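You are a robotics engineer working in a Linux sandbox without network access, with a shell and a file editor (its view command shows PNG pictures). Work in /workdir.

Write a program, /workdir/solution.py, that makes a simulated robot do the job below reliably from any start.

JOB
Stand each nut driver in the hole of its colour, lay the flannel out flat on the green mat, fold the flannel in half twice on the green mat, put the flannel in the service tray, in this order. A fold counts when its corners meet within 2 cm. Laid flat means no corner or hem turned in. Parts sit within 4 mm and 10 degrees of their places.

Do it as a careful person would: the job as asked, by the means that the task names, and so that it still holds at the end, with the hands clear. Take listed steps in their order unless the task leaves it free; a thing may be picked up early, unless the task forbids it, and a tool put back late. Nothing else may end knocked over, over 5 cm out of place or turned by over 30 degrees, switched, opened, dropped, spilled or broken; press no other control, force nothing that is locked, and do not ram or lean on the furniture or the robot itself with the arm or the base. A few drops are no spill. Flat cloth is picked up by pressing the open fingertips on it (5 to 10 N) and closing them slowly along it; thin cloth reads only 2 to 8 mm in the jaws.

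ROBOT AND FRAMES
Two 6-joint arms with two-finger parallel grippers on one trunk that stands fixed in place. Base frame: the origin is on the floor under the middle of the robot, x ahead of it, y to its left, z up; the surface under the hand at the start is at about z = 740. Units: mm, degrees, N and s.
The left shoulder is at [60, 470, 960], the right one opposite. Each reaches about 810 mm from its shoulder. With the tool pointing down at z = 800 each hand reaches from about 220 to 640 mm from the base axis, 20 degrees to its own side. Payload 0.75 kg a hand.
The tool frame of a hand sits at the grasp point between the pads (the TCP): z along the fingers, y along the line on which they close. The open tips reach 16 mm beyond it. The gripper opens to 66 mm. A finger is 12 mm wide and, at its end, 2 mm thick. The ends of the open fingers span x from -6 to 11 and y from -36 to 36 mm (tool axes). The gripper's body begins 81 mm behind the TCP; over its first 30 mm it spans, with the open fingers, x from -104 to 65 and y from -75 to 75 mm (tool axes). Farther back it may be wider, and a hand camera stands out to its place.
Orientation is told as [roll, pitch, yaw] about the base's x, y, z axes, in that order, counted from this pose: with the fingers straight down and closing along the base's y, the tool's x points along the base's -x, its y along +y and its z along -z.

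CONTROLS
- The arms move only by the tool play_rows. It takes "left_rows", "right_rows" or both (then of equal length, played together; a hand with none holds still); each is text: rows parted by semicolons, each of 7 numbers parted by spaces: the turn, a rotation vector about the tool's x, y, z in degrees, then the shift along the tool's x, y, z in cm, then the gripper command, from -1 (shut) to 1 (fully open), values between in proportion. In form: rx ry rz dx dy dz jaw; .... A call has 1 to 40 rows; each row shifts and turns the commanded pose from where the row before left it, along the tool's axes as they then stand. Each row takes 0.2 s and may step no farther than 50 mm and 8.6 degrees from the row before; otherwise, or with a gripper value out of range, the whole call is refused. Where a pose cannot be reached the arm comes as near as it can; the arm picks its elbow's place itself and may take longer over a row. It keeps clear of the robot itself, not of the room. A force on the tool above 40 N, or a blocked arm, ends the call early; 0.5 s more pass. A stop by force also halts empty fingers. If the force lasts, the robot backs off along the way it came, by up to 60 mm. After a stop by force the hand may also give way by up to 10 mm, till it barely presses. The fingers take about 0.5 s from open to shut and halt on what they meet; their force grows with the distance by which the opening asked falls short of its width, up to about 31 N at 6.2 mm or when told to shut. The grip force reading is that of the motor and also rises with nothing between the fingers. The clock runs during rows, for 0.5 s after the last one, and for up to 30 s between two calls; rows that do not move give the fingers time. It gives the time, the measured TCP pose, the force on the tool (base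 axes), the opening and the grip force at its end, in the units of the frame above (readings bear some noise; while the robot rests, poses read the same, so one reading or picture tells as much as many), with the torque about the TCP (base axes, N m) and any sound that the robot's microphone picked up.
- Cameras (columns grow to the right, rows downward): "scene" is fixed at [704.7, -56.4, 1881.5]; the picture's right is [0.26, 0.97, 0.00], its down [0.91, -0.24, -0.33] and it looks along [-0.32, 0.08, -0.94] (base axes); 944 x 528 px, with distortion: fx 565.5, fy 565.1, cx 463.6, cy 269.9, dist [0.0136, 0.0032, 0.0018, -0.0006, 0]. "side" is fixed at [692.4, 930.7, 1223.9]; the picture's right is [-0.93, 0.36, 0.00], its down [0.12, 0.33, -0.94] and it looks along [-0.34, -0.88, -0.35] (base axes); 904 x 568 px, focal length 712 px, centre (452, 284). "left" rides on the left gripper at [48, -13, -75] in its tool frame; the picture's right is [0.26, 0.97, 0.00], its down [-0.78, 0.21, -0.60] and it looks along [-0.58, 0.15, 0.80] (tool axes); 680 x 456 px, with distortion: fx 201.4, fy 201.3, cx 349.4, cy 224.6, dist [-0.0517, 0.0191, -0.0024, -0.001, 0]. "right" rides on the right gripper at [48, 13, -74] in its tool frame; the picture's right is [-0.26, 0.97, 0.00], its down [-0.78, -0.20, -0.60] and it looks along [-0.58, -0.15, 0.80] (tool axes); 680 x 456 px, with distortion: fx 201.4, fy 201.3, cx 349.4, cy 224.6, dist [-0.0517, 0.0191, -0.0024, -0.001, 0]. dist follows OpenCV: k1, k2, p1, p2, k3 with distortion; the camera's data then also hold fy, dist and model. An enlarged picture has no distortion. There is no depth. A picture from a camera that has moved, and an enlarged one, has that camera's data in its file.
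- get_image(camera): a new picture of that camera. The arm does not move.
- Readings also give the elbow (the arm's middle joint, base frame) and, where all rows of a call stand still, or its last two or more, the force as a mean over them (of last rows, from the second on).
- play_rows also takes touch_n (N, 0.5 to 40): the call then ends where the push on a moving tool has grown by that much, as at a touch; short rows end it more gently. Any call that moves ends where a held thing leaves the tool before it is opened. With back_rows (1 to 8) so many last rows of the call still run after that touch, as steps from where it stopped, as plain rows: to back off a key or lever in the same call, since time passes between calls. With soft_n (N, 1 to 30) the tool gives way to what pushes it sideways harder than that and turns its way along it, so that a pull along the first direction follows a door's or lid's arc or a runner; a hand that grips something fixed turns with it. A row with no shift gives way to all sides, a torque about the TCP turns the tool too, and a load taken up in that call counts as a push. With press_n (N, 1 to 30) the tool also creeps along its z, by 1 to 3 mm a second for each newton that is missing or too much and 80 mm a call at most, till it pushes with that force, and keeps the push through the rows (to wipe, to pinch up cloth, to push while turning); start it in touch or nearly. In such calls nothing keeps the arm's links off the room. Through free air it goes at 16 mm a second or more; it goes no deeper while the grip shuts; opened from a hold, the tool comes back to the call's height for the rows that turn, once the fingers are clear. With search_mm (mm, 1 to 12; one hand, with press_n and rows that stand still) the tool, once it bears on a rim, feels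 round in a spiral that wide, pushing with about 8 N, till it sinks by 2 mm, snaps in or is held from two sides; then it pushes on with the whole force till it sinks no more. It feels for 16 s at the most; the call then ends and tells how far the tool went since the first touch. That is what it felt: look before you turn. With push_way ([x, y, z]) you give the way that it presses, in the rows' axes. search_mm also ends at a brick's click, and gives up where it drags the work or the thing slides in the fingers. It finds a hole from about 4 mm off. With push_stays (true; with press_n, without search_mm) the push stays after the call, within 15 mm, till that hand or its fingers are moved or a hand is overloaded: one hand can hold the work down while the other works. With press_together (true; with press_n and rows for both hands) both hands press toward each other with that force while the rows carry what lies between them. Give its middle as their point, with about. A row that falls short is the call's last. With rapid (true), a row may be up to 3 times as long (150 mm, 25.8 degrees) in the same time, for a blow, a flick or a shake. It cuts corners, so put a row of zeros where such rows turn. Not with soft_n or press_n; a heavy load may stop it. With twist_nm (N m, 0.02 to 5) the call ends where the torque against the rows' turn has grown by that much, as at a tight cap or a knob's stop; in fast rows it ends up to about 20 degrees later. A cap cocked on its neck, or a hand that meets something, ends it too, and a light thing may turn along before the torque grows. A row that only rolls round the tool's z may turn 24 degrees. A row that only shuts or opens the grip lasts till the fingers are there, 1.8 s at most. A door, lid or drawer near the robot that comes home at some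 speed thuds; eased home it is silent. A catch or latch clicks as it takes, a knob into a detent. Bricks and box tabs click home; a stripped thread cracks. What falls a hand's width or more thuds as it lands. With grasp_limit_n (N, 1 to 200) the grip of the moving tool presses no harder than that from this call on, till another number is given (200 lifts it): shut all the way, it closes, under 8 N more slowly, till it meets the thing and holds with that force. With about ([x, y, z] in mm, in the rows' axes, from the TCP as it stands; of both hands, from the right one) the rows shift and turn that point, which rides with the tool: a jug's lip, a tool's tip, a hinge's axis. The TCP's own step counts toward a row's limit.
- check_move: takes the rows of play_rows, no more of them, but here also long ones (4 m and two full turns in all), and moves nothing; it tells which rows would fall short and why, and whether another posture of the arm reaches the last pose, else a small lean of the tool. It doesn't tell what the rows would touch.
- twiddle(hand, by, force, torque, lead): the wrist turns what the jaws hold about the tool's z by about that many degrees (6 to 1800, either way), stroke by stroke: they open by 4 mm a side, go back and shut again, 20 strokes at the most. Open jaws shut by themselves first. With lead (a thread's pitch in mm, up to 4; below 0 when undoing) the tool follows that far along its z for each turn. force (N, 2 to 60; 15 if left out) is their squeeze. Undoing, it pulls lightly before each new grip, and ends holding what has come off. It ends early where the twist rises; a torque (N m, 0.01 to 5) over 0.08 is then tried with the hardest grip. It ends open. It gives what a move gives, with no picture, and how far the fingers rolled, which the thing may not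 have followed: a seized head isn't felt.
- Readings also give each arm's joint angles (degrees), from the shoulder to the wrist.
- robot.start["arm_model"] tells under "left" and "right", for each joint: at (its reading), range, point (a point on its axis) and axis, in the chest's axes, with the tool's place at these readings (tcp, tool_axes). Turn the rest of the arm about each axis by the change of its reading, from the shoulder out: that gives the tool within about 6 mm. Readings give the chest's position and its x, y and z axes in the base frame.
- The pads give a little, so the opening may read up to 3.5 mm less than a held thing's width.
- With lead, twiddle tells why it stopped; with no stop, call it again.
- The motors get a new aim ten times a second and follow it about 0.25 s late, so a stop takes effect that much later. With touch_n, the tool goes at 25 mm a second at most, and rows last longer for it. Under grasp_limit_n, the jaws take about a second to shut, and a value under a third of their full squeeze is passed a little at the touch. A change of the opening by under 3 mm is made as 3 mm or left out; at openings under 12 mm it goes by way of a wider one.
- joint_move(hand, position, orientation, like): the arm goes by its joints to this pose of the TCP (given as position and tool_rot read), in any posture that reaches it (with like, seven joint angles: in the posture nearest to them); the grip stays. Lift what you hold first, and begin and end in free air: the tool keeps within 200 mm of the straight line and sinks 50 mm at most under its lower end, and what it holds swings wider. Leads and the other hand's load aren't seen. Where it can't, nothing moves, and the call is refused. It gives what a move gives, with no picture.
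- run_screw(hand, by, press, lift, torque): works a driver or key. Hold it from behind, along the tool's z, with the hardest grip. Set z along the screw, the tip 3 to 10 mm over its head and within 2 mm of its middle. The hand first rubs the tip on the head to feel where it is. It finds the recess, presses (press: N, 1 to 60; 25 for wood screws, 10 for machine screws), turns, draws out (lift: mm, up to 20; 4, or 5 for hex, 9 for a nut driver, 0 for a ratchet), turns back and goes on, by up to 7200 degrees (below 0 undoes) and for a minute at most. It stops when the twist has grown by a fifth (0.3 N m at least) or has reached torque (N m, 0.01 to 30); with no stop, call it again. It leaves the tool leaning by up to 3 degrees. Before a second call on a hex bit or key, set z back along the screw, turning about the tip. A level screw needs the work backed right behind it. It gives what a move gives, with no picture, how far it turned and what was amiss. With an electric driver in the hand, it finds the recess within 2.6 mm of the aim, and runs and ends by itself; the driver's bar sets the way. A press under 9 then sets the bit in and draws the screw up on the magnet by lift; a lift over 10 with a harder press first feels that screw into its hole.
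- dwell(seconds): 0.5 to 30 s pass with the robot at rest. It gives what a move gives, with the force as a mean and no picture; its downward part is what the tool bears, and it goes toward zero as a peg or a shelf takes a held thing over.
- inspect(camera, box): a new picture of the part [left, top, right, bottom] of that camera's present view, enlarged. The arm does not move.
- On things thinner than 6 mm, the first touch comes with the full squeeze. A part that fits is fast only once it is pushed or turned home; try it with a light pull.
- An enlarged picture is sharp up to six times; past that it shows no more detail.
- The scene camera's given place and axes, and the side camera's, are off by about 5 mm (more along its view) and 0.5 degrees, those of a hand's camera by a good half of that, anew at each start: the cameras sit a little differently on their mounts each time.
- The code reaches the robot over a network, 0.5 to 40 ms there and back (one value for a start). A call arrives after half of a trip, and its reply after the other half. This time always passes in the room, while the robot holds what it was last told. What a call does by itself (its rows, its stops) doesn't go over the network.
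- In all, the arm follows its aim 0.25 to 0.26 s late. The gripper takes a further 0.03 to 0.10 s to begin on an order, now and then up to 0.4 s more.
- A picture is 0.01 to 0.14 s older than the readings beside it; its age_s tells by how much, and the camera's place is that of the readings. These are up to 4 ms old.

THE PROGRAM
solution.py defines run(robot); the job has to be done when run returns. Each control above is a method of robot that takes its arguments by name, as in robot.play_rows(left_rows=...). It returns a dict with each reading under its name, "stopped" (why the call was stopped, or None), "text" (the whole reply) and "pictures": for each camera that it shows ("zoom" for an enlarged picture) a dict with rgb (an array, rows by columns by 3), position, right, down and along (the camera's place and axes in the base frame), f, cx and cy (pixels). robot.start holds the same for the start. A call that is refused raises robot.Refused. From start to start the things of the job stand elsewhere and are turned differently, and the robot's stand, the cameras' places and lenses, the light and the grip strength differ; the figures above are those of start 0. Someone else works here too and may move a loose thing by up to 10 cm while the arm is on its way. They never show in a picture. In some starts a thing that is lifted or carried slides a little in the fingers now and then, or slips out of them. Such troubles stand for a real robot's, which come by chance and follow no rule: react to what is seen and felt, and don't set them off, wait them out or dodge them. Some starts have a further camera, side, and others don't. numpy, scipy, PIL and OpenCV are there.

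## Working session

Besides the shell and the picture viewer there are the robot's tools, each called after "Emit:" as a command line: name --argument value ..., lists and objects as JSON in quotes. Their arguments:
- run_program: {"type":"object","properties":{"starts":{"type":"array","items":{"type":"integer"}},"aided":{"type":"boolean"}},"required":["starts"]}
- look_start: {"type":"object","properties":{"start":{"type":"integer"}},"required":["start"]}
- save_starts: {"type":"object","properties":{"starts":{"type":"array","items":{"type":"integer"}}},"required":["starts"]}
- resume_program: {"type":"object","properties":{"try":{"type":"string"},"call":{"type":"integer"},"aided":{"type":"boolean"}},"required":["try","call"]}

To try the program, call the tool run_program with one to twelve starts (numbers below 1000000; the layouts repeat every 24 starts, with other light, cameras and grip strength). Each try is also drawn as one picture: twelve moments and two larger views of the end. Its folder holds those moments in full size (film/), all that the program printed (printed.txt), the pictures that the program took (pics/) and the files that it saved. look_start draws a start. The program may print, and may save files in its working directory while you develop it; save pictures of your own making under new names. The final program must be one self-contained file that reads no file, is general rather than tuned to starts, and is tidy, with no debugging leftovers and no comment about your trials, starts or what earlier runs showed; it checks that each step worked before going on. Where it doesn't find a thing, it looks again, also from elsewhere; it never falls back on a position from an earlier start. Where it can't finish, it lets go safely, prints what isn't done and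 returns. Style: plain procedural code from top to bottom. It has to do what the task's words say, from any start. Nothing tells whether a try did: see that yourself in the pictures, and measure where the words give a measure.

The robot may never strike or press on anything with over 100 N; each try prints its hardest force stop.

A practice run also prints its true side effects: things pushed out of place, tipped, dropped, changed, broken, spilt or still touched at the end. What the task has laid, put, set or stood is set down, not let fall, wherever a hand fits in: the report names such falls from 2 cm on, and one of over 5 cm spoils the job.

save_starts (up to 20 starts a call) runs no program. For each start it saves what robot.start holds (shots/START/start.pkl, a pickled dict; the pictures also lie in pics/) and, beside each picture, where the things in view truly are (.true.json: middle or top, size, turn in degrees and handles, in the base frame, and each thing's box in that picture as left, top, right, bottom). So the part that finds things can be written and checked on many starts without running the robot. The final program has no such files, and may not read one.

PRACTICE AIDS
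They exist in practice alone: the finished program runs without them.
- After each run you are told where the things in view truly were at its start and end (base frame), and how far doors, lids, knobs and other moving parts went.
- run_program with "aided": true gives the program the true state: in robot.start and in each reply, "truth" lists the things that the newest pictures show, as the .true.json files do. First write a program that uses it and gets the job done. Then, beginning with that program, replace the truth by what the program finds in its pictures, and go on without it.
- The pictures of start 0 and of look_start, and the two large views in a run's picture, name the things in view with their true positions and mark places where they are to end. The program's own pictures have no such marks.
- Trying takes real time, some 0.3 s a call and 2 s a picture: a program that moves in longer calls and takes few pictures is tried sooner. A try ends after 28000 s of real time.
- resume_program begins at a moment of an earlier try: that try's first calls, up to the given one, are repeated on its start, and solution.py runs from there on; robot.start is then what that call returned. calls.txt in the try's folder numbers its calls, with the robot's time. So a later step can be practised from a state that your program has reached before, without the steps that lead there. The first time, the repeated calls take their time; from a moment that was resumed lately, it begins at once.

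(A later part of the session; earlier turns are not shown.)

```bash
cd /workdir; cat src/h_cloth_sight.py src/l_folding.py src/m_stowing.py src/y_dev.py src/z_run.py
```

```text
# ---------------------------------------------------------------- seeing the flannel

LONG_SIDE, SHORT_SIDE, HEM, CLOTH_CELL = 392.0, 335.0, 17.0, 1.5


def cloth_in(camera, centre, half, z):
    """The flannel in a top view: its mask, its outline and where its red stripes are, or None."""
    view, places, valid = top_view(camera, centre, half, z, CLOTH_CELL)
    warmth = (view[..., 0] - view[..., 2]) / (view.sum(-1) + 20)
    on_mat = within(S.mat, (-MAT_HALF, MAT_HALF), places, -4)
    in_tray = within(S.tray, TRAY_OUTSIDE, places, 12)
    yellow = (view[..., 1] - view[..., 2]) / (view.sum(-1) + 20)
    sure = valid & (warmth > 0.18) & (yellow > 0.15)
    if sure.sum() < 500:
        return None
    usual, usual_yellow = np.median(warmth[sure]), np.median(yellow[sure])
    stripes = (warmth > 0.9 * usual) & (tint(view)[..., 0] > np.median(tint(view)[sure, 0]) + 0.28)
    mask = np.where(on_mat, warmth > 0.45 * usual, (yellow > 0.68 * usual_yellow) & (warmth > 0.7 * usual)
                    | stripes & ~in_tray) & valid
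    mask = cv2.morphologyEx(mask.astype(np.uint8), cv2.MORPH_OPEN, np.ones((3, 3), np.uint8))
    mask = cv2.morphologyEx(mask, cv2.MORPH_CLOSE, cv2.getStructuringElement(cv2.MORPH_ELLIPSE, (7, 7)))
    contour = max(cv2.findContours(mask, cv2.RETR_EXTERNAL, cv2.CHAIN_APPROX_NONE)[0], key=cv2.contourArea, default=None)
    if contour is None or cv2.contourArea(contour) * CLOTH_CELL ** 2 < 6000:
        return None
    mask = cv2.drawContours(np.zeros_like(mask), [contour], 0, 1, -1)
    outline = ndimage.gaussian_filter1d(places[contour[:, 0, 1], contour[:, 0, 0]], 1.0, 0, mode="wrap")
    ground = (mask == 0) & ((view[..., 1] > 1.12 * view[..., 0]) | (warmth > 0.06) & ~on_mat)
    cloth = SimpleNamespace(view=view, ground=ground, centre=centre, origin=places[0, 0], mask=mask.astype(np.float32), outline=evenly(outline, 2.0),
                            depth=cv2.distanceTransform(mask, cv2.DIST_L2, 5) * CLOTH_CELL - CLOTH_CELL / 2,
                            stripes=(stripes & (mask > 0)).astype(np.float32),
                            share=mask.sum() * CLOTH_CELL ** 2 / (LONG_SIDE * SHORT_SIDE), middle=places[mask > 0].mean(0))
    cloth.corners = sharp_corners(cloth)
    return cloth


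def value_at(cloth, layer, places):
    places = np.asarray(places, float)
    cells = ((places[..., :2] - cloth.origin) / CLOTH_CELL)[..., ::-1]
    return sample(layer, cells.reshape(-1, 1, 2)).reshape(places.shape[:-1])


def evenly(outline, step):
    """A closed outline with its points evenly spaced, going anticlockwise."""
    closed = np.vstack([outline, outline[:1]])
    if np.sum(closed[:-1, 0] * closed[1:, 1] - closed[1:, 0] * closed[:-1, 1]) < 0:
        closed = closed[::-1]
    run = np.r_[0, np.cumsum(length(np.diff(closed, axis=0)))]
    return np.stack([np.interp(np.arange(0, run[-1], step), run, closed[:, i]) for i in (0, 1)], -1)


def sharp_corners(cloth):
    """The points of the outline that jut out, each matched with the looks of a true corner."""
    outline = cloth.outline
    ahead, behind = (unit(np.roll(outline, shift, 0) - outline) for shift in (-12, 12))
    angles = np.degrees(np.arctan2(ahead[:, 0] * behind[:, 1] - ahead[:, 1] * behind[:, 0], np.sum(ahead * behind, 1))) % 360
    peaks = np.flatnonzero((angles == ndimage.minimum_filter1d(angles, 17, mode="wrap")) & (angles < 145))
    return [match_corner(cloth, outline[i], heading(ahead[i]) + angles[i] / 2, angles[i]) for i in peaks]


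def match_corner(cloth, place, inward, angle):
    """Fit two square edges, with a stripe beside the short one; `long` is the long one's heading."""
    steps = np.arange(4.0, 35.0, 5.0)
    row = lambda offset: np.stack([np.full(len(steps), offset), steps], -1)
    inside, outside = (np.vstack([row(offset), row(offset)[:, ::-1]]) for offset in (3.0, -3.0))
    places = place + np.stack(np.mgrid[-6:7:1.5, -6:7:1.5], -1).reshape(-1, 1, 2)
    best = SimpleNamespace(place=place, inward=inward, angle=angle, long=inward, likeness=0.0)
    for turn in np.arange(-20, 21, 4):
        for side in (-1, 1):
            axes = np.array([direction(inward + turn + 45 * side), direction(inward + turn - 45 * side)])
            seen = lambda layer, points: value_at(cloth, layer, places + points @ axes).mean(1)
            stripe = np.max([seen(cloth.stripes, row(offset)) for offset in HEM + np.array([-3, 0, 3])], 0)
            likeness = (seen(cloth.mask, inside) * (1 - seen(cloth.mask, outside))) ** 2 * (0.3 + 0.7 * stripe)
            if likeness.max() > max(best.likeness, 0.2):
                fitted = places[likeness > likeness.max() - 0.02, 0].mean(0)
                best = SimpleNamespace(place=fitted, inward=inward + turn, angle=angle, long=inward + turn + 45 * side,
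                                       likeness=likeness.max())
    return best


def near_grips(cloth):
    """For each hand, the outermost spot where the side that faces the robot runs straight across the stripes."""
    slopes = np.gradient(ndimage.gaussian_filter(cloth.stripes, 1.5))
    along = S.mat[2] - 90 + wrap(np.angle(np.sum((slopes[0] + 1j * slopes[1]) ** 2), True) / 2 - S.mat[2] + 90, 180)
    chords = np.roll(cloth.outline, -7, 0) - cloth.outline
    before, after = np.roll(unit(chords), 7, 0), unit(chords)
    local = to_frame(np.array([0, 0, along]), cloth.outline)
    allowed = np.full(len(local), 24.0)
    for corner in cloth.corners:
        if corner.likeness > 0.6 and abs(wrap(corner.long - along, 180)) < 40:
            allowed[length(cloth.outline - corner.place) < 24] = 42.0
    straight = np.minimum(before @ direction(along), after @ direction(along)) > np.cos(np.radians(allowed))
    if abs(wrap(along - S.mat[2] + 90)) > 40 or straight.sum() < 80:
        return {}
    spots = np.flatnonzero(straight & (np.abs(local[:, 1] - np.median(local[straight, 1])) < 20 + allowed))
    grips = {}
    for hand, sign, inset in zip(HANDS, (-1, 1), (4, 7)):
        i = (spots[np.argmax(sign * local[spots, 0])] - sign * inset) % len(local)
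        inner = cloth.outline[(i - 18 * sign) % len(local)]
        beyond = np.max(sign * (local[local[:, 1] < local[i, 1] + 70, 0] - local[i, 0]))
        grips[hand] = SimpleNamespace(place=cloth.outline[i], index=i, beyond=beyond,
                                      inward=wrap(heading(sign * (cloth.outline[i] - inner)) + 90))
    return grips


def side_is_straight(cloth, grips):
    """Whether the flannel lies broad, and its outline runs fairly straight from one grip to the other."""
    left, right = grips["left"], grips["right"]
    arc = np.roll(cloth.outline, -left.index, 0)[:(right.index - left.index) % len(cloth.outline) + 1]
    chord = right.place - left.place
    return cloth.share > 0.42 and length(chord) > 235 and np.abs((arc - left.place) @ across(unit(chord))).max() < 28


def sides_of(corners):
    return length(np.roll(corners, -1, 0) - corners)


def outermost(cloth, way):
    """The corner of the outline that lies farthest along a heading."""
    place = cloth.outline[np.argmax(cloth.outline @ direction(way))]
    seen = min(cloth.corners, key=lambda corner: length(corner.place - place), default=None)
    return seen.place if seen and seen.likeness > 0.6 and length(seen.place - place) < 6 else place


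def four_corners(cloth):
    """The corners of an oblong outline, anticlockwise from the one nearest the mat's near left."""
    sides = np.roll(cloth.outline, -10, 0) - cloth.outline
    turn = np.angle(np.sum(np.exp(4j * (np.arctan2(sides[:, 1], sides[:, 0]) - np.radians(S.mat[2])))), True) / 4
    return np.array([outermost(cloth, S.mat[2] + turn + way) for way in (135, 225, 315, 45)])


def unevenness(cloth):
    """Below 1 where the flannel lies with a long edge toward the robot, and no corner or hem turned in."""
    corners = four_corners(cloth)
    lack = np.tile([LONG_SIDE, SHORT_SIDE], 2) - sides_of(corners)
    dent = max(cv2.pointPolygonTest(corners.astype(np.float32), tuple(point), True) for point in cloth.outline)
    likeness = [max((each.likeness for each in cloth.corners if length(each.place - corner) < 6), default=0) for corner in corners]
    log("flat?", lack, "dent %.1f" % dent, np.array(likeness) * 10, "share %.3f" % cloth.share, to_frame(S.mat, corners).astype(int).tolist())  # DEV
    return max(lack.max() / 16, dent / 14, (1 - cloth.share) / 0.025, (1 - min(likeness)) / 0.55)


def cloth_on_table(middle=None):
    """The flannel as seen from above, in a field round the mat or round another middle."""
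    middle = S.mat[:2] if middle is None else middle
    return cloth_in(take_close_up("scene", mat_corners(90) + at_height(middle - S.mat[:2], 0)), middle, MAT_HALF + 130, TABLE_Z + 3)


def look_at_cloth(hands=HANDS, middle=None):
    """Move these hands out of the way and look at the flannel from above."""
    park(hands, mat_corners(10) if middle is None else np.vstack([mat_corners(10), tray_corners()]))
    cloth = cloth_on_table(middle)
    describe(cloth)  # DEV
    if time.time() - T0 > S.cap: raise Trouble('time')  # DEV
    if cloth is None:
        raise Trouble("the flannel is not to be seen")
    return cloth


def lies_as_before(cloth):
    """Whether no part of the flannel has come on to ground that was bare."""
    now = cloth_on_table(cloth.centre)
    bare = ndimage.binary_erosion(cloth.ground, iterations=5)
    if now is not None and np.sum(now.mask[bare]) * CLOTH_CELL ** 2 >= 900: log("MOVED", np.sum(now.mask[bare]) * CLOTH_CELL ** 2)  # DEV
    return now is not None and np.sum(now.mask[bare]) * CLOTH_CELL ** 2 < 900


# ---------------------------------------------------------------- folding the flannel
# Each fold: the length of the edge that is carried over, the depth of the result, how far from the
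# corners the hands take hold, how far they lean apart, and how far to the right they put the edge down.

FIRST_FOLD = SimpleNamespace(size=LONG_SIDE, depth=165.0, insets=np.array([[24.0], [-24.0]]), lean=0, tilt=1.5, flap=35.0, aside=4.0)
SECOND_FOLD = SimpleNamespace(size=165.0, depth=193.0, insets=np.array([[28.0], [-18.0]]), lean=32, tilt=5.0, flap=33.0, aside=0.0)


def far_edge(way, size):
    """The left and the right corner of the edge that lies farthest along a heading."""
    cloth = cloth_on_table()
    describe(cloth)  # DEV
    corners = cloth and np.array([outermost(cloth, way + side) for side in (45, -45)])
    if cloth is None or abs(length(corners[1] - corners[0]) - size) > 22:
        raise Mishap("the far edge of the flannel is not to be seen")
    return corners


def take_near_edge(cloth, fold):
    """Take the edge that faces the robot by both its ends, the hands facing each other."""
    for attempt in range(4):
        near_left, near_right, far_right, far_left = four_corners(cloth)
        way = heading(far_left + far_right - near_left - near_right)
        edges = [near_left, near_right] + fold.insets * unit(near_right - near_left)
        plans = [plan_sweep(hand, edge, way, way + turn, fold.lean + 2 * attempt, fold.tilt + 2 * (attempt % 2))
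                 for hand, edge, turn in zip(HANDS, edges, (-90, 90))]
        if not all(plans):
            break
        if sweep(plans, cloth):
            tipsnap(half=60)  # DEV
            return
        cloth = look_at_cloth()
    raise Mishap("the near edge could not be taken")


def draw_near(fold):
    """Raise the held edge over the near side of the mat till the far edge is in reach; returns that edge's corners."""
    held, wanted = np.array([aimed_at(hand)[0][:2] for hand in HANDS]), fold.depth - 195
    side = min(to_frame(S.mat, held[0])[1], 185.0)
    reached = lambda x, tilt: low_pose("left", [from_frame(S.mat, [x - FLAP + 9, side])], S.mat[2] - 90,
                                       S.mat[2] + 180, tilt, TABLE_Z + 20, fold.lean)
    while side < 196 and not reached(wanted, 5):
        side += 4
    while wanted > fold.depth - 239 and not reached(wanted, -10):
        wanted -= 4
    ends = from_frame(S.mat, [max(-205, 205 - S.mat[0]), side] - np.array([[0, 0], [0, length(held[1] - held[0])]]))
    height = fold.depth - 26
    lead_edge((held + ends) / 2, S.mat[2], 0.6 * height, 0, fold.lean)
    for _ in range(4):
        lead_edge(ends, S.mat[2], height, 0, fold.lean)
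        corners = far_edge(S.mat[2], fold.size)
        beyond = to_frame(S.mat, corners)[:, 0].min() - wanted
        log("beyond", beyond, height)  # DEV
        if beyond < 10:
            break
        height += beyond
    return corners


def depths_of(cloth, corners, way):
    """At both corners of the far edge, how far it is back to the fold; None if too much of that is hidden."""
    lanes, steps = np.linspace(0.08, 0.92, 22), np.arange(-30.0, 270.0)
    starts, back = corners[0] + lanes[:, None] * (corners[1] - corners[0]), -direction(way)
    inside = value_at(cloth, cloth.mask, starts[:, None] + steps[:, None] * back) > 0.5
    ends = np.stack([steps[inside.argmax(1)], steps[::-1][inside[:, ::-1].argmax(1)]], -1)
    beyond = starts[:, None] + (ends + [-7, 7])[..., None] * back
    seen = (value_at(cloth, cloth.ground.astype(np.float32), beyond) > 0.5).all(1) & inside.any(1)
    if seen.sum() < 4:
        return None
    eye = camera_at("scene")["position"]
    depths = np.ptp(ends, axis=1) + 1 - 5 * np.abs((eye[:2] - beyond[:, 1]) @ back) / (eye[2] - TABLE_Z)
    log("DEPTHS", np.where(seen, depths, 0).round().astype(int))  # DEV
    return np.polyval(np.polyfit(lanes[seen], depths[seen], int(np.ptp(lanes[seen]) > 0.35)), [0.08, 0.92])


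def lay_over(fold):
    """Lead the held edge over to the far one; returns the heading of that move.

    How much cloth the fingers hold varies, so the fold is rolled to its place by sight while the edge is still high.
    """
    span, corners, flaps = span_of(aimed_at), draw_near(fold), np.full((2, 1), fold.flap)

    def lead(short, height, tilt):
        way = heading(corners[1] - corners[0]) + 90
        ends = corners.mean(0) + (fold.insets.mean() + fold.aside + np.array([[-span], [span]]) / 2) * direction(way - 90)
        lead_edge(ends - (flaps + short) * direction(way), way, height, tilt, fold.lean)
        return way

    for short, height in ((fold.depth - 30, fold.depth - 22), (90, 110)):
        corners = far_edge(lead(short, height, 0), fold.size)
    for _ in range(3):
        way, cloth = lead(42, 66, 10), cloth_on_table()
        describe(cloth)  # DEV
        depths = cloth and depths_of(cloth, corners, way)
        log("ROLL", depths, flaps.ravel()); gaps("high", way, fold)  # DEV
        if depths is None or depths.max() < fold.depth + 2:
            break
        flaps = np.maximum(flaps - np.clip(1.8 * (depths[:, None] - fold.depth), 0, 16), 4)
    lead(10, 30, 20)
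    return lead(0, 19, 20)


def fold_over(cloth, fold):
    """Carry the near edge over to the far one; returns how the flannel then lies."""
    take_near_edge(cloth, fold)
    way = lay_over(fold)
    gaps("lowered", way, fold)  # DEV
    leave_edge()
< truncated lines 274-303 >
...t[0]) + pivot, min(125, -40 - S.mat[1])])
    wanted = S.mat[2]
    while distance_from("right", last + lever * direction(wanted)) > 700:
        wanted -= 3
    for _ in range(3):
        end, way = strip_axis(strip)
        first, turn = end + pivot * direction(way), wrap(wanted - way)
        log("turn", first, last, way, turn)  # DEV
        if abs(turn) < 14 and length(last - first) < 40:
            break
        paths, shares = {hand: [] for hand in HANDS}, np.linspace(0, 1, int(max(abs(turn) / 3.3, length(last - first) / 10)) + 2)
        for share in shares:
            spot = first + share * (last - first) + np.sin(np.pi * share) * turn / 3.6 * direction(S.mat[2] - 35)
            places = spot, spot + (lever + 8 * min(1, 8 * share)) * direction(way + share * turn)
            for hand, place in zip(HANDS, places):
                q = reaching(hand, above_mat(place, -10), 0.8 * turn * (share - 0.5), 24)
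                if q is None:
                    raise Mishap("the folded flannel is out of reach")
                paths[hand].append(line(hand, q, above_mat(place, 2))[-1])
        for hand in HANDS:
            travel(hand, line(hand, paths[hand][0], tool_pose(hand, paths[hand][0], TIP)[0] + 30 * UP)[-1], 0.0, TABLE_Z + 100)
        settle(HANDS, 2.5)
        if lies_as_before(strip):
            follow({hand: line(hand, S.goal[hand], *tool_pose(hand, paths[hand][0], TIP), count=4) for hand in HANDS})
            follow({hand: paths[hand][:1] * 3 + paths[hand] for hand in HANDS}, press_n=3.0)
            draw_off({hand: 60 * UP for hand in HANDS}, 12)
        strip = look_at_cloth()
        gaps("turned", S.mat[2] + 90, FIRST_FOLD); log("TURNED", to_frame(S.mat, four_corners(strip)).astype(int).tolist()); save_state("turned")  # DEV
    return strip


def fold_flannel():
    """Lay the flannel flat and fold it twice; where a fold goes wrong, begin afresh."""
    for attempt in range(6):
        cloth = spread_flannel(attempt > 0)
        save_state("flat")  # DEV
        try:
            return fold_over(turn_strip(fold_over(cloth, FIRST_FOLD)), SECOND_FOLD)
        except Mishap as mishap:
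            log("MISHAP fold", mishap)  # DEV
            put_down()
    raise Trouble("the folds did not meet")


# ---------------------------------------------------------------- putting the flannel in the tray
# Picked up from the mat, the layers slide on each other. So the flannel is taken by its last fold only
# where that fold juts out and a finger can get under it: at the table's edge, and on the tray's wall.

TABLE_EDGE = -253.0  # in the mat's y
OVERHANG, BITE = 38.0, 26.0


def last_fold(packet, expected):
    """The middle of the last fold, which lies opposite the striped hems, and the heading from those hems to it."""
    corners = four_corners(packet)
    middles = (corners + np.roll(corners, -1, 0)) / 2
    ways, scores = unit(np.roll(middles, 2, 0) - middles), []
    for middle, way in zip(middles, ways):
        band = middle + np.arange(-60, 61, 4)[:, None, None] * across(way) + np.arange(12, 45, 2)[:, None] * way
        scores.append(value_at(packet, packet.stripes, band).max(1).mean() + 0.3 * way @ direction(expected))
    side = np.argmax(scores)
    log("striped", np.array(scores) * 10, "depth", length(middles[side - 2] - middles[side]))  # DEV
    return middles[side] + (SECOND_FOLD.depth - 4) * ways[side], heading(ways[side])


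def take_fold(hand, fold, way, low, level, tilt):
    """Bring one finger up under a fold that juts out along a heading, and shut the other on it."""
    axes = tipped(tool_axes(S.mat[2] + wrap(way + 90 - S.mat[2], 180)), way + 180, tilt)
    toe = lambda opening: TIP + [0, -np.sign(axes[2, 1]) * opening / 2, 0]
    place = lambda inset, height: above_mat(fold - inset * direction(way), height)
    options = [q for q in postures(hand, place(-15, low), axes, toe(FULLY_OPEN), 1) if q[4] > 0]
    if not options:
        raise Trouble("the folded flannel is out of reach")
    travel(hand, options[0], FULLY_OPEN, TABLE_Z + 130)
    settle([hand], 2.0, toe(FULLY_OPEN))
    move(hand, place(BITE, low), axes, toe(FULLY_OPEN), step=10)
    tipsnap([hand], 60)  # DEV
    move(hand, place(BITE, level), axes, toe(FULLY_OPEN), step=7)
    tipsnap([hand], 60)  # DEV
    openings, path = np.r_[np.linspace(FULLY_OPEN, 16, 7), 0, 0, 0], [S.goal[hand]]
    for opening in openings:
        path.append(solve_near(hand, place(BITE, level + 6 - opening / 11), axes, path[-1], toe(opening)))
    follow({hand: path[1:]}, openings)
    log("HELD fold", width(hand), S.last[hand + "_grasp_force"]); gaps("held", way + 180); tipsnap([hand], 60)  # DEV
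    if not holds_cloth(hand):
        set_opening([hand], FULLY_OPEN)
        move(hand, place(-25, level), axes, toe(FULLY_OPEN), step=12)
    return holds_cloth(hand)


def draw_on_to_wall(fold, way):
    """With the right hand, draw the flannel round by its fold, and leave that on the tray's wall."""
    if take_fold("right", fold, way, -30, 0, 62):
        start = to_frame(S.mat, aimed_at("right")[0])
        move("right", above_mat(from_frame(S.mat, start + [0, 25]), 55), tool_axes(yaw_of("right")), step=10)
        for x, y, turn in ((50, 25, 30), (100, 55, 65), (125, 115, 105), (115, 200, 150), (85, 300, 180)):
            glide([{"right": above_mat(from_frame(S.mat, start + [x, y]), 55)}], {"right": way + 90 + turn}, 18)
        ends = from_frame(S.tray, [[x, TRAY_INSIDE[0][1] + OVERHANG - BITE] for x in range(-150, -216, -5)])
        end = next((end for end in ends if distance_from("right", end) < reach_at("right", 62) - 8), ends[-1])
        glide([{"right": above_mat(end - 150 * direction(S.tray[2] + 90), 55)}, {"right": above_mat(end, 62)}], step=18)
        gaps("wall", way); snap()  # DEV
        leave_edge(["right"])


def draw_into_tray(fold, way):
    """With the left hand, take the fold from the tray's wall, and draw the flannel on to the floor."""
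    if take_fold("left", fold, way, 16, 38, 58):
        lane, way = np.mean(TRAY_INSIDE, 0)[0] - 4, S.tray[2] + 90
        for y, height, tilt in ((-70, 52, 45), (30, 50, 35), (65, 28, 30)):
            lead_edge([from_frame(S.tray, [lane, y])], way, height, tilt, hands=["left"])
            gaps("drag", way + 180); snap()  # DEV
        leave_edge(["left"])


def stow_flannel():
    middle, way = S.mat[:2], S.mat[2] + 180
    for _ in range(10):
        packet = look_at_cloth(middle=middle)
        log("PACKET", sides_of(four_corners(packet))); save_state("packet%d" % S.count); snap()  # DEV
        fold, way = last_fold(packet, way)
        log("FOLD AT", to_frame(S.mat, fold), way); gaps("look", way + 180)  # DEV
        if within(S.tray, TRAY_INSIDE, packet.outline, 3).all():
            corner_snaps(packet, way + 180, SECOND_FOLD)  # DEV
            return
        turn, goal = wrap(S.mat[2] - 90 - way), from_frame(S.mat, [max(-110, 320 - S.mat[0]), TABLE_EDGE - OVERHANG])
        if within(S.tray, TRAY_INSIDE, fold, -10):
            draw_into_tray(fold, way)
        elif abs(turn) > 20:
            slide(packet, [packet.middle], goal + 170 * direction(S.mat[2] + 90) - packet.middle, 1.03 * turn)
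            way += turn
        elif abs(to_frame(S.mat, fold)[1] - TABLE_EDGE + OVERHANG) > 7:
            slide(packet, [packet.middle], goal - fold, turn)
        else:
            draw_on_to_wall(fold, way)
            middle, way = from_frame(S.mat, [0, 200]), way + 180
    raise Trouble("the folded flannel could not be brought into the tray")


#DEVFILE
np.set_printoptions(precision=1, suppress=True, linewidth=250)
T0 = time.time(); S.debug = None; S.size = 0; S.cap = 2500
def log(*a):
    with open("log.txt", "a") as f: print(*a, file=f)
def report(hands, n, options, stopped):
    r = S.last
    log("[%4.0f %6.1f] n%d" % (time.time() - T0, r["t"], n), {k: v for k, v in options.items() if k != "push_way"} or "",
        *["| %s %s e%s q%s F%s w%.1f g%.0f" % (h[0], now_at(h)[0], now_at(h)[0] - aimed_at(h)[0], S.reading[h].round().astype(int), np.round(r[h + "_ft_force"]).astype(int), width(h), r[h + "_grasp_force"]) for h in hands], stopped or "")
    if stopped or "press_n" in options and any(length(now_at(h)[0] - aimed_at(h)[0]) > 22 for h in hands): log("      TEXT", " ".join(l for l in r["text"].split("\n") if not l.startswith(("left_", "right_", "chest", "t:")))[:500])
def save_state(name):
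    pickle.dump({k: v for k, v in vars(S).items() if k not in ("robot",)}, open(name + ".pkl", "wb"))
    log("STATE", name, "t", S.last["t"])
def load_state(robot, path):
    vars(S).update(pickle.load(open(path, "rb"))); S.robot = robot; S.cap = 2500
def keep(name, obj): pickle.dump(obj, open(name + ".pkl", "wb"))
def show(name, rgb): cv2.imwrite(name + ".jpg", np.clip(rgb, 0, 255).astype(np.uint8)[..., ::-1])


def record(name, camera):
    S.count = getattr(S, "count", 0) + 1
    c = dict(camera); c["rgb"] = cv2.imencode(".jpg", camera["rgb"][..., ::-1], [cv2.IMWRITE_JPEG_QUALITY, 96])[1]
    keep("c%03d_%s" % (S.count, name), dict(camera=c, truth=getattr(S, "truth", None), tray=S.tray, mat=getattr(S, "mat", None), holes=S.holes,
         tool={h: now_at(h, TCP) for h in HANDS}, held=getattr(S, "held", None), t=S.last["t"]))
    log("   pic c%03d_%s" % (S.count, name))




def describe(cloth):
    t = [o for o in (S.truth or []) if o["name"] == "flannel" and "own_corners" in o]
    if t: log("TRUTH", np.array(t[0]["own_corners"]).astype(int).tolist(), {k: v for k, v in t[0].items() if k in ("lies_open", "top_z", "foot_top_z", "folds")})
    if cloth is None: return log("no cloth")
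    log("cloth share %.2f" % cloth.share, [(*c.place.round().astype(int).tolist(), int(c.angle), round(float(c.likeness), 2)) for c in cloth.corners])
    im = cloth.view.copy(); cell = lambda p: tuple(int(round(v)) for v in ((np.asarray(p)[:2] - cloth.origin) / CLOTH_CELL)[::-1])
    for p in cloth.outline[::2]: cv2.circle(im, cell(p), 0, (255, 0, 255), -1)
    for c in cloth.corners:
        cv2.circle(im, cell(c.place), 4, (255, 255, 255), 1)
        if c.likeness > 0.3: cv2.line(im, cell(c.place), cell(c.place + 40 * c.likeness * direction(c.long)), (0, 255, 255), 2)
    for k, p in enumerate(t[0]["own_corners"] if t else []): cv2.putText(im, str(k), tuple(np.add(cell(p), (-4, 4)).tolist()), 0, 0.45, (0, 0, 255), 2)
    show("v%03d" % S.count, im)
def snap(name="side"):
    try: r = S.robot.get_image(camera=name)
    except Exception as e: name = "scene"; r = S.robot.get_image(camera=name)
    show("s%03d_%.0f_%s" % (S.count, S.last["t"], name), r["pictures"][name]["rgb"])
    t = [o for o in (r.get("truth") or []) if o["name"] == "flannel" and "own_corners" in o]
    if t and 0: log("HANG", (max(now_at(h)[0][2] for h in HANDS if S.opening[h] == 0) - np.array(t[0]["own_corners"])[:, 2]).astype(int) if min(S.opening.values()) == 0 else "")
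def true_corners():
    return np.array([o for o in S.truth if o["name"] == "flannel" and "own_corners" in o][0]["own_corners"], float)
def take_over(robot, path):
    load_state(robot, path); note(robot.start); S.goal = dict(S.reading)
    for h in HANDS:
        S.command[h] = read_pose(robot.start, h); S.opening[h] = 0.0 if width(h) < 12 else FULLY_OPEN; S.adrift[h] = True; S.lead[h] = np.zeros(6); anchor(h)
def variant(first):
    import os
    k = max(int(n[:3]) for n in os.listdir('/workdir/runs') if n[:3].isdigit()); log("VARIANT", os.getcwd(), k, k - first)
    return k - first
def tell(tag):
    take_close_up("scene", mat_corners(70)); c = true_corners(); d = c[:, None] - c
    log("TRUTH", tag, c.astype(int).tolist(), "3d %.0f xy %.0f" % (length(d).max(), length(d[..., :2]).max()), [o["top_z"] for o in S.truth if o["name"] == "flannel"])
def zsnap(points):
    r = S.robot.get_image(camera="side")["pictures"]["side"]; p = project(r, points); c = p.mean(0); h = np.abs(p - c).max()
    z = S.robot.inspect(camera="side", box=[int(c[0] - h), int(c[1] - h * .6), int(c[0] + h), int(c[1] + h * .6)])
    show("h%03d_%.0f" % (S.count, S.last["t"]), z["pictures"]["zoom"]["rgb"])
def truth_now():
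    S.truth = S.robot.get_image(camera="scene")["truth"]; return true_corners()
def tipsnap(hands=HANDS, half=45):
    for hand in hands:
        p, a = now_at(hand); cam = take_close_up(hand, p + np.array([[0, -half, -half], [0, half, -half], [0, half, half * .6], [0, -half, half * .6]]) @ a.T); show("h%03d_%s" % (S.count, hand), cam["rgb"])
    c = truth_now(); log("TIPS", *[(c[np.argmin(length(c - now_at(h)[0] + [0, 0, -3]))] - now_at(h)[0]).astype(int) for h in hands], [width(h) for h in hands])
def topsnap(centre, half=115, z=748):
    cam = take_close_up("scene", square_round(centre, half, z)); show("h%03d_top" % S.count, top_view(cam, centre[:2], half, z, 0.4)[0]); log("TOP", S.count, centre, true_corners().astype(int).tolist())
def pairs(tag):
    c = true_corners(); d = c[:, None] - c; o = np.argsort(length(d[0])); p = [(0, o[1]), tuple(o[2:])]
    log("PAIRS", tag, *["3d %.0f xy %.0f" % (length(c[a] - c[b]), length((c[a] - c[b])[:2])) for a, b in p])
def gaps(tag, way, fold=None):
    """true corner offsets against the lowest corner, along `way` (toward the hems) and to the left of it"""
    c = truth_now(); a = direction(way); d = c[:, None] - c; rel = lambda p, q: np.r_[(p - q)[:2] @ a, (p - q)[:2] @ across(a), (p - q)[2]].round().astype(int).tolist()
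    if fold is FIRST_FOLD:
        o = np.argsort(c[:, :2] @ across(a))[::-1]; ps = [sorted(p, key=lambda k: c[k, 2]) for p in (o[:2], o[2:])]
        log("GAPS1", tag, *[rel(c[t], c[b]) for b, t in ps], "3d %.0f" % max(length(c[t] - c[b]) for b, t in ps))
    else:
        b = np.argmin(c[:, 2]); log("GAPS2", tag, *[rel(c[(b + k) % 4], c[b]) for k in (1, 2, 3)], "3d %.0f xy %.0f" % (length(d).max(), length(d[..., :2]).max()))
def corner_snaps(cloth, way, fold):
    for side in (45, -45): topsnap(outermost(cloth, way + side) - 25 * direction(way + side), 60)
# ---------------------------------------------------------------- the job

def clear_away():
    """Put down what is still held, and take the hands out of the way."""
    if min(S.opening.values()) == 0:
        put_down()
    park(HANDS, square_round(np.array([480.0, 0.0]), 300, TABLE_Z))


def run(robot):
    begin(robot)
    steps = [("finding the mat and the holes", survey), ("standing the nut drivers", stand_drivers),
             ("laying the flannel flat and folding it", fold_flannel), ("putting the flannel in the tray", stow_flannel)]
    try:
        while steps:
            steps[0][1]()
            save_state("after%d" % (4 - len(steps)))  # DEV
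            steps.pop(0)
        print("Done.")
    except (Trouble, robot.Refused) as trouble:
        print("Not done: %s (%s)." % ("; ".join(name for name, _ in steps), trouble))
        import traceback; log(traceback.format_exc())  # DEV
        try:
            clear_away()
        except (Trouble, robot.Refused) as trouble:
            print("The hands could not be taken out of the way (%s)." % trouble)
```

```bash
cd /workdir; cat src/d_motion.py; cat dev/pick.py dev/fl.sh dev/mk.sh
```

```text
# ---------------------------------------------------------------- moving the arms
# The joints stick: each comes to rest short of its command. So the command leads the wanted
# angle in the direction of travel, by a lag that is learned on the way.

USUAL_LAG = np.array([[-0.25, -1.0, -0.7, -0.5, -0.35, -0.6], [0.25, 0.3, 0.7, 0.5, 0.35, 0.6]])
GRIPPER_CORNERS = np.array([[x, side * y, z] for side in (-1, 1) for x, y, z in (
    (5, 36, 16), (14, 38, -15), (22, 42, -45), (65, 45, -81), (0, 75, -81), (0, 75, -92), (-104, 25, -81), (-55, 0, -70))], float)
GRIPPER_FACES = ConvexHull(GRIPPER_CORNERS).equations
TRAVEL_Z = 915.0


def read_pose(reply, hand):
    axes = Rotation.from_euler("xyz", reply[hand + "_tool_rot"], degrees=True).as_matrix() @ FINGERS_DOWN
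    return np.array(reply[hand + "_position"], float), axes


def note(reply):
    S.last = reply
    for hand in HANDS:
        rounded = np.delete(reply[hand + "_joint angles"], 2) * JOINT_SIGN[hand]
        S.reading[hand] = solve_near(hand, *read_pose(reply, hand), rounded, TCP, 3.0, AS_READ)


def forget_calibration():
    S.model = {hand: np.zeros(11) for hand in HANDS}
    S.mount = {name: np.zeros(6) for name in HANDS + ("scene",)}
    S.holes = {}


def begin(robot):
    S.robot, S.reading, S.tray, S.standing, S.lying = robot, {}, None, set(), {}
    forget_calibration()
    note(robot.start)
    S.goal = dict(S.reading)
    S.command = {hand: read_pose(robot.start, hand) for hand in HANDS}
    S.lead = {hand: np.zeros(6) for hand in HANDS}
    S.lag = {hand: USUAL_LAG.copy() for hand in HANDS}
    S.opening = {hand: FULLY_OPEN for hand in HANDS}
    S.adrift = {hand: True for hand in HANDS}
    S.lens = {"scene": robot.start["pictures"]["scene"]}
    for hand in HANDS:
        place, axes = S.command[hand]
        S.lens[hand] = shifted(robot.start["pictures"][hand], axes.T, -axes.T @ place)


def width(hand):
    return S.last[hand + "_width"]


def now_at(hand, point=TIP):
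    return tool_pose(hand, S.reading[hand], point)


def aimed_at(hand, point=TIP):
    return tool_pose(hand, S.goal[hand], point)


def go_by_joints(hand, q):
    """Command joint angles outright, which needs no straight path; returns whether that worked."""
    place, axes = tool_pose(hand, q, TCP, AS_READ)
    angles = Rotation.from_matrix(axes @ FINGERS_DOWN).as_euler("xyz", degrees=True)
    try:
        note(S.robot.joint_move(hand=hand, position=place.tolist(), orientation=angles.tolist(),
                                like=np.insert(q * JOINT_SIGN[hand], 2, 0.0).tolist()))
    except S.robot.Refused as refusal:
        log("joint move refused", refusal)  # DEV
        return False
    S.command[hand], S.adrift[hand] = (place, axes), bool(S.last["stopped"])
    report([hand], 0, {"joints": 1}, S.last["stopped"])  # DEV
    return not S.adrift[hand]


def bulge(hand, q):
    """How far the fingertips stray from the straight line when the joints go to these angles."""
    ends = [tool_pose(hand, angles, TIP)[0] for angles in (S.reading[hand], q, (S.reading[hand] + q) / 2)]
    return length(ends[2] - (ends[0] + ends[1]) / 2)


def rows_for(commands, openings):
    """Rows of text, the pose that each leaves commanded and the command that each belongs to."""
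    rows, poses, sources = {hand: [] for hand in commands}, {hand: [S.command[hand]] for hand in commands}, []
    for i in range(len(next(iter(commands.values())))):
        aims = {hand: tool_pose(hand, commands[hand][i], TCP, AS_READ) for hand in commands}
        moves = {hand: (aims[hand][0] - poses[hand][-1][0], turn_of(poses[hand][-1][1].T @ aims[hand][1]))
                 for hand in commands}
        parts = max(int(max(length(shift) / 49.5, length(turn) / 8.5)) + 1 for shift, turn in moves.values())
        sources += [i] * parts
        for hand, (shift, turn) in moves.items():
            for _ in range(parts):
                place, axes = poses[hand][-1]
                jaw = 2 * openings[hand][i] / FULLY_OPEN - 1
                rows[hand].append(" ".join("%.4f" % v for v in (*turn / parts, *axes.T @ shift / parts / 10, jaw)))
                poses[hand].append((place + shift / parts, axes @ turned(turn / parts)))
    return rows, poses, sources


def play(commands, openings, **options):
    """Play commanded joint angles as rows; returns why the robot stopped early, or None."""
    rows, poses, sources = rows_for(commands, openings)
    for first in range(0, len(sources), 40):
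        note(S.robot.play_rows(**{hand + "_rows": "; ".join(rows[hand][first:first + 40]) for hand in rows}, **options))
        stopped, short = S.last["stopped"], re.search(r"row (\d+)[^()]*short", S.last["text"])
        for hand in commands:
            S.command[hand] = poses[hand][min(first + 40, len(sources))]
            S.opening[hand] = openings[hand][-1]
        report(commands, len(sources), options, stopped or (short and "fell short"))  # DEV
        if short and not stopped:
            i = sources[first + int(short.group(1)) - 1]
            if "this posture" in S.last["text"] and "body" not in S.last["text"] and all(
                    bulge(hand, commands[hand][i]) < 15 and go_by_joints(hand, commands[hand][i]) for hand in commands):
                rest = [{hand: values[hand][i + 1:] for hand in commands} for values in (commands, openings)]
                return play(*rest, **options)
            stopped = "out of reach"
        if stopped or "press_n" in options:
            for hand in commands:
                axes = S.command[hand][1]
                S.goal[hand] = S.reading[hand]
                place, read_axes = tool_pose(hand, S.goal[hand] + S.lead[hand], TCP, AS_READ)
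                S.command[hand] = (place, axes if length(turn_of(axes.T @ read_axes)) < 3 else read_axes)
                S.adrift[hand] = True
        if stopped:
            return stopped
    return None


def follow(paths, opening=None, **options):
    """Move through joint angles, one row each, the hands together."""
    count = max(len(path) for path in paths.values())
    commands, openings = {}, {}
    for hand, path in paths.items():
        commands[hand] = []
        for q in list(path) + [path[-1]] * (count - len(path)):
            if np.abs(q - S.goal[hand]).max() > 1e-6:
                S.lead[hand] = np.clip(S.lead[hand] + 8 * (q - S.goal[hand]), *S.lag[hand])
            S.goal[hand] = q
            commands[hand].append(q + S.lead[hand])
        openings[hand] = np.broadcast_to(S.opening[hand] if opening is None else opening, count)
    return play(commands, openings, **options)


def anchor(hand):
    """In free air, set the command afresh after a stop has left it unknown."""
    q = S.reading[hand]
    if S.adrift[hand] and go_by_joints(hand, q + S.lead[hand]):
        S.goal[hand] = q


def settle(hands, tolerance=2.0, point=TIP):
    """In free air, nudge the joints that are off until the tool has come to where it is wanted."""
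    for turn in range(4):
        commands = {}
        for hand in hands:
            if np.abs(S.goal[hand] - S.reading[hand]).max() > 3:
                S.goal[hand] = solve_near(hand, *aimed_at(hand, point), S.reading[hand], point)
            miss, lead, lag = S.goal[hand] - S.reading[hand], S.lead[hand], S.lag[hand]
            pushing = np.array([lead <= lag[0] + 1e-6, lead >= lag[1] - 1e-6])
            if turn == 0 and not S.adrift[hand]:
                lag[:] = np.sort(np.clip(lag + 0.4 * miss * pushing, USUAL_LAG - 1.2, USUAL_LAG + 1.2), 0)
            place = now_at(hand, point)[0]
            if length(place - aimed_at(hand, point)[0]) > tolerance:
                _, _, spins, points = arm_chain(hand, S.reading[hand])
                matters = np.radians(np.abs(miss)) * length(np.cross(spins, place - points)) > 0.4 * tolerance
                middle, half = lag.mean(0), 0.4 * (lag[1] - lag[0])
                nudged = np.where(miss > 0, np.maximum(lead + 0.8 * miss, middle + half),
                                  np.minimum(lead + 0.8 * miss, middle - half))
                S.lead[hand] = np.where(matters, nudged, lead)
                if matters.any():
                    commands[hand] = [S.goal[hand] + S.lead[hand]]
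        if not commands or play(commands, {hand: [S.opening[hand]] for hand in commands}):
            return


def line(hand, start, place, axes=None, point=TIP, step=36.0, count=None):
    """Joint angles along a straight line from those at `start`."""
    from_place, from_axes = tool_pose(hand, start, point)
    turn = np.zeros(3) if axes is None else turn_of(from_axes.T @ axes)
    count = count or int(max(length(place - from_place) / step, length(turn) / 6.5)) + 1
    path = [start]
    for share in np.arange(1, count + 1) / count:
        aim = from_place + share * (place - from_place)
        path.append(solve_near(hand, aim, from_axes @ turned(share * turn), path[-1], point))
    return path[1:]


def move(hand, place, axes=None, point=TIP, step=36.0, opening=None, **options):
    return follow({hand: line(hand, S.goal[hand], place, axes, point, step)}, opening, **options)


def headroom(hand, q, load=(), ground=830.0):
    """How far the gripper and its load are above the ground and the things that stand on it."""
    points, as_read = (place + np.vstack([GRIPPER_CORNERS, *load]) @ axes.T
                       for place, axes in (tool_pose(hand, q), tool_pose(hand, q, TCP, AS_READ)))
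    tops = np.where(np.minimum(points[:, 0], as_read[:, 0]) < 182, 864.0, ground)
    if S.holes:
        tops[within(S.tray, TRAY_OUTSIDE, points, 60 if ground > 785 else 0)] = 778.0 if ground > 730 else 765.0
        tops[within(S.tray, ((-25, -165), (25, 165)), points, 15)] = RAIL_Z + 8
        for colour in S.standing:
            tops[length(points[:, :2] - S.holes[colour]) < 42] = 888.0
    return (points[:, 2] - tops).min()


def arms_apart(hand, q):
    """The width of the widest upright gap between this arm and the other one as it stands."""
    ways, spread = direction(np.arange(0, 360, 10.0)), []
    for arm, angles in ((hand, q), (other_hand(hand), S.reading[other_hand(hand)])):
        place, axes, _, joints = arm_chain(arm, angles)
        spread.append(((place + GRIPPER_CORNERS @ axes.T)[:, :2] @ ways, joints[:, :2] @ ways))
    return np.max(np.minimum(spread[0][0].min(0), spread[0][1].min(0) - 45) - np.maximum(spread[1][0].max(0), spread[1][1].max(0) + 45))


def swing(hand, start, end, load=(), spare=20.0, step=40.0):
    """Joint angles from one posture to another, raised where the gripper would come too low."""
    poses = [tool_pose(hand, start + share * (end - start)) for share in np.linspace(0, 1, 13)]
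    count = int(12 * max(max(length(b[0] - a[0]) / step, length(turn_of(a[1].T @ b[1])) / 7.0)
                         for a, b in zip(poses, poses[1:]))) + 1
    count = max(count, int(np.abs(end - start).max() / 9) + 1)
    path = start + np.linspace(0, 1, count + 1)[:, None] * (end - start)
    for _ in range(3):
        lack = np.array([max(0.0, spare - headroom(hand, q, load)) for q in path])
        lack[[0, -1]] = 0
        if lack.max() < 2:
            break
        rows = np.arange(len(path))
        lift = np.max(lack[:, None] - 15.0 * np.abs(rows[:, None] - rows), 0).clip(0)
        for i in rows[1:-1]:
            place, axes = tool_pose(hand, path[i])
            path[i] = solve_near(hand, place + lift[i] * UP, axes, path[i], TCP, 1.5)
    return list(path[1:])


def rise(hand, start, z):
    """Joint angles that take the fingertips straight up to a height, if they are lower."""
    tip = tool_pose(hand, start, TIP)[0]
    return line(hand, start, at_height(tip, z)) if tip[2] < z - 2 else [start]


def travel(hand, end, opening=None, floor=TRAVEL_Z):
    """Take an empty hand up, across and down to a posture."""
    for attempt in range(3):
        up = rise(hand, S.goal[hand], floor + 60 * attempt)
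        down = rise(hand, end, floor + 60 * attempt)[::-1]
        if S.adrift[hand]:
            follow({hand: up})
            anchor(hand)
            up = [S.goal[hand]]
        if attempt == 2 and go_by_joints(hand, down[0]):
            S.goal[hand], up = down[0], down[:1]
        stopped = follow({hand: up + swing(hand, up[-1], down[0]) + down[1:] + [end]}, opening)
        if not stopped:
            if np.abs(S.reading[hand] - end).max() > 12 and bulge(hand, end) < 25:
                go_by_joints(hand, end + S.lead[hand])
            return
    raise Trouble("the %s arm was stopped on its way: %s" % (hand, stopped))


def nearest_posture(hand, options):
    return min(options, key=lambda q: np.abs(q - S.goal[hand]).sum())


def set_opening(hands, opening, rows=2, **options):
    return follow({hand: [S.goal[hand]] * rows for hand in hands}, opening, **options)


def parking(hand, region):
    """A posture near the shoulder in which the hand hides nothing of a region from above."""
    outline = cv2.convexHull(project(camera_at("scene"), region).astype(np.float32))
    for inward in (0, 25, 50, 75):
        yaw = -inward if hand == "left" else inward
        place = at_height(SHOULDER[hand][:2] + 190 * direction(yaw), 990)
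        q = nearest_posture(hand, postures(hand, place, tool_axes(yaw)))
        position, axes = tool_pose(hand, q)
        pixels = project(camera_at("scene"), position + GRIPPER_CORNERS @ axes.T)
        if all(cv2.pointPolygonTest(outline, tuple(pixel), True) < -4 for pixel in pixels):
            break
    return q


def park(hands, region):
    for hand in hands:
        q = parking(hand, region)
        if np.abs(q - S.goal[hand]).max() > 3:
            travel(hand, q)


def mat_corners(margin=0.0):
    return at_height(from_frame(S.mat, (MAT_HALF + margin) * np.array([[-1, -1], [1, -1], [1, 1], [-1, 1]])), TABLE_Z)


def tray_corners(margin=0.0):
    (x0, y0), (x1, y1) = np.add(TRAY_OUTSIDE, [[-margin], [margin]])
    return at_height(from_frame(S.tray, [[x0, y0], [x1, y0], [x1, y1], [x0, y1]]), TRAY_FLOOR_Z)


# pick.py cols w RUN_start:lo-hi ... : all saved pictures with counts in these ranges
exec(open('/workdir/dev/lib.py').read())
cols,w=int(sys.argv[1]),int(sys.argv[2]); ims=[]; box=eval(os.environ.get('BOX','None'))
for a in sys.argv[3:]:
    r,rng=a.split(':'); lo,hi=map(int,rng.split('-')); d='/workdir/runs/%s_start%s/'%tuple(r.split('_'))
    fs=sorted([f for p in os.environ.get('PATS','s*_*.jpg v*.jpg h*.jpg').split() for f in glob.glob(d+p) if lo<=int(os.path.basename(f)[1:4])<=hi],key=lambda f:(int(os.path.basename(f)[1:4]),os.path.basename(f)[0]!='v',f))
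    for f in fs:
        i=cv2.imread(f)[...,::-1]; n=os.path.basename(f)
        i=i[65:-65,65:-50] if n[0]=='v' else i if n[0]=='h' else i[box[1]:box[3],box[0]:box[2]] if box else i[:450,180:700]
        ims.append((i,r[4:]+' '+n[:8]))
montage([i for i,_ in ims],cols,w,labels=[l for _,l in ims])
#!/bin/bash
# fl.sh RUNNO starts... : short fold and stow log
r=$1; shift
for s in "$@"; do echo "== $s"; grep -a "^GAPS\|^ROLL\|^LAID\|^FOLDED\|^TURNED\|^turn \|^MISHAP fold\|CLOSE STOP\|^HELD fold\|^FOLD AT\|^slide\|passed its\|short$\|^MOVED\|Error\|^Trouble\|^STATE flat\|^STATE after" /workdir/runs/${r}_start$s/log.txt | sed 's/^\[ *[0-9]* *\([0-9]*\).*fell short/short@\1/; s/^\[ *[0-9]* *\([0-9]*\).*passed its.*/FORCE@\1/; s/^ *TEXT.*//; s/array//g; s/  */ /g' | cut -c1-130; done
#!/bin/bash
# mk.sh RUN STATE 'python body' : build a resume main
cd /workdir; python3 dev/res.py $1 $2
{ echo "def run(robot):"; echo "    load_state(robot, '/workdir/runs/$1/$2.pkl'); note(robot.start); S.limit = 1e9"; echo "    try:"; echo "$3" | sed 's/^/        /'; echo "    except Exception as e:"; echo "        import traceback; log(traceback.format_exc()); print('EXC', repr(e)[:100])"; } > dev/m_tmp.py
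python3 dev/build.py dev/m_tmp.py
```

```bash
cd /workdir; sed -n 100,145p src/l_folding.py; bash dev/fl.sh 093 76 | tail -50; grep -a "TIPS\|HELD fold" runs/093_start76/log.txt | tail -24
```

```text
    return lead(0, 19, 20)


def fold_over(cloth, fold):
    """Carry the near edge over to the far one; returns how the flannel then lies."""
    take_near_edge(cloth, fold)
    way = lay_over(fold)
    gaps("lowered", way, fold)  # DEV
    leave_edge()
    cloth = look_at_cloth()
    gaps("released", way, fold)  # DEV
    pat_down(cloth, (way + 45, way - 45), fold.lean)
    cloth = look_at_cloth()
    gaps("patted", way, fold); log("SIDES", sides_of(four_corners(cloth))); corner_snaps(cloth, way, fold); save_state("fold%d" % (1 + (fold is SECOND_FOLD)))  # DEV
    if not is_folded(cloth, way, fold):
        raise Mishap("the corners of a fold do not meet")
    return cloth


def is_folded(cloth, way, fold):
    """Whether the outline is as small as it can only be where the corners meet."""
    corners = np.array([outermost(cloth, way + side) for side in (135, 225, 315, 45)])
    sides, depths = sides_of(corners), depths_of(cloth, corners[:1:-1], way)
    log("FOLDED?", sides, depths, "share %.3f" % cloth.share)  # DEV
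    return depths is not None and depths.max() < fold.depth + 16 and np.abs(sides - [fold.size, fold.depth] * 2).max() < 24


def strip_axis(strip):
    """The middle of a strip's left or near end, and the heading from there to its other end."""
    corners = four_corners(strip)
    middles = (corners + np.roll(corners, -1, 0)) / 2
    axes = np.roll(middles, 2, 0) - middles
    side = np.argmax(length(axes) + 10 * unit(axes) @ direction(S.mat[2] - 45))
    return middles[side], heading(axes[side])


def turn_strip(strip, pivot=75.0, lever=215.0):
    """Press on the once folded flannel with both hands, and swing its right end away from the robot."""
    last = from_frame(S.mat, [max(-183, 235 - S.mat[0]) + pivot, min(125, -40 - S.mat[1])])
    wanted = S.mat[2]
    while distance_from("right", last + lever * direction(wanted)) > 700:
        wanted -= 3
    for _ in range(3):
        end, way = strip_axis(strip)
        first, turn = end + pivot * direction(way), wrap(wanted - way)
        log("turn", first, last, way, turn)  # DEV
STATE flat t 848.8
ROLL [166.6 165.8] [35. 35.]
GAPS1 high [-73, -5, 58] [-73, -1, 57] 3d 93
GAPS1 lowered [-32, -7, 10] [-37, -1, 9] 3d 38
GAPS1 released [43, 2, 5] [-28, -2, 14] 3d 43
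GAPS1 patted [2, -2, 4] [-1, -1, 2] 3d 5
FOLDED? [397.1 167.7 396.5 165.7] [167.4 167.4] share 0.513
turn [379.3 26.9] [382.1 -39.5] -89.26666383209277 89.02382202965691
GAPS1 turned [1, -1, 4] [-1, -1, 3] 3d 4
TURNED [[-166, 134], [-191, -33], [202, -83], [222, 80]]
turn [385.5 -40. ] [382.1 -39.5] -7.800667431654391 7.557825629218513
short@1086
ROLL [187.8 190.3] [33. 33.]
GAPS2 high [-82, -7, 60] [-81, -5, 65] [1, -2, 6] 3d 104 xy 83
GAPS2 lowered [-38, -10, 13] [-36, -7, 17] [1, -1, 5] 3d 41 xy 40
GAPS2 released [-43, -9, 11] [-41, -7, 14] [1, -1, 4] 3d 45 xy 45
GAPS2 patted [-49, -13, 5] [-42, -9, 7] [1, -1, 2] 3d 52 xy 51
FOLDED? [166.9 180.7 171.6 180.4] [157. 196.7] share 0.239
STATE after2 t 1161.6
FOLD AT [-158.9 -1.1] -171.16480750465658
GAPS2 look [-50, -5, 5] [-43, -2, 7] [1, -1, 2] 3d 52 xy 51
slide [ -46.9 -134.8] 83.34962467328731 ('right', ([426.3, -66.6]), 0)
FOLD AT [-111.1 -221.6] -90.2451362847664
GAPS2 look [-51, -6, 5] [-44, -2, 8] [0, -1, 2] 3d 52 xy 51
slide [ 0.8 -69.4] 0.0022944823305124373 ('right', ([ 378.4, -205.7]), 0)
FOLD AT [-102.4 -292.6] -88.26995891858219
GAPS2 look [-49, -6, 6] [-45, 0, 9] [1, -1, 3] 3d 50 xy 50
HELD fold 3.8 29.0
GAPS2 held [-52, -8, 5] [-47, -2, 8] [0, -2, 4] 3d 53 xy 53
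GAPS2 wall [-50, -6, 4] [-43, -2, 7] [1, -2, 4] 3d 51 xy 51
FOLD AT [-66.1 322.7] 90.03828557251661
GAPS2 look [-50, -6, 4] [-44, -1, 6] [1, -1, 3] 3d 51 xy 51
HELD fold 0.0 21.1
GAPS2 held [-50, -6, 4] [-44, -1, 6] [1, -1, 3] 3d 51 xy 51
FOLD AT [-65. 323.1] 89.47096567159039
GAPS2 look [-50, -6, 4] [-44, -1, 6] [1, -1, 3] 3d 51 xy 51
HELD fold 0.0 22.5
GAPS2 held [-50, -6, 4] [-44, -1, 6] [1, -1, 3] 3d 51 xy 51
FOLD AT [-63.5 322. ] 89.37699954458664
GAPS2 look [-50, -7, 4] [-44, -1, 6] [1, -1, 3] 3d 51 xy 51
HELD fold 0.0 23.0
GAPS2 held [-50, -7, 4] [-44, -1, 6] [1, -1, 3] 3d 51 xy 51
FOLD AT [-63. 322.] 89.23098932253686
GAPS2 look [-50, -7, 4] [-44, -2, 7] [1, -1, 3] 3d 51 xy 51
HELD fold 0.0 22.9
GAPS2 held [-50, -7, 4] [-44, -2, 6] [1, -1, 3] 3d 51 xy 51
FOLD AT [-62.8 322. ] 89.04576522194479
GAPS2 look [-50, -7, 4] [-44, -2, 6] [1, -1, 3] 3d 51 xy 51
HELD fold 0.0 21.4
GAPS2 held [-50, -7, 4] [-44, -2, 6] [1, -1, 3] 3d 51 xy 51
TIPS [-81  99  11] [65.9]
TIPS [-79  99 -17] [65.9]
HELD fold 3.8 29.0
TIPS [-83 113   1] [3.8]
TIPS [ 74 -95 -35] [65.9]
TIPS [ 74 -93 -56] [65.9]
HELD fold 0.0 21.1
TIPS [  74 -113  -35] [0.0]
TIPS [ 76 -94 -35] [65.9]
TIPS [ 76 -94 -56] [65.9]
HELD fold 0.0 22.5
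TIPS [  78 -113  -35] [0.0]
TIPS [ 75 -93 -35] [65.9]
TIPS [ 73 -92 -58] [65.9]
HELD fold 0.0 23.0
TIPS [  73 -111  -35] [0.0]
TIPS [ 73 -93 -33] [65.7]
TIPS [ 72 -92 -58] [65.7]
HELD fold 0.0 22.9
TIPS [  71 -111  -36] [0.0]
TIPS [ 74 -93 -34] [65.9]
TIPS [ 71 -92 -57] [65.9]
HELD fold 0.0 21.4
TIPS [  74 -111  -35] [0.0]
```

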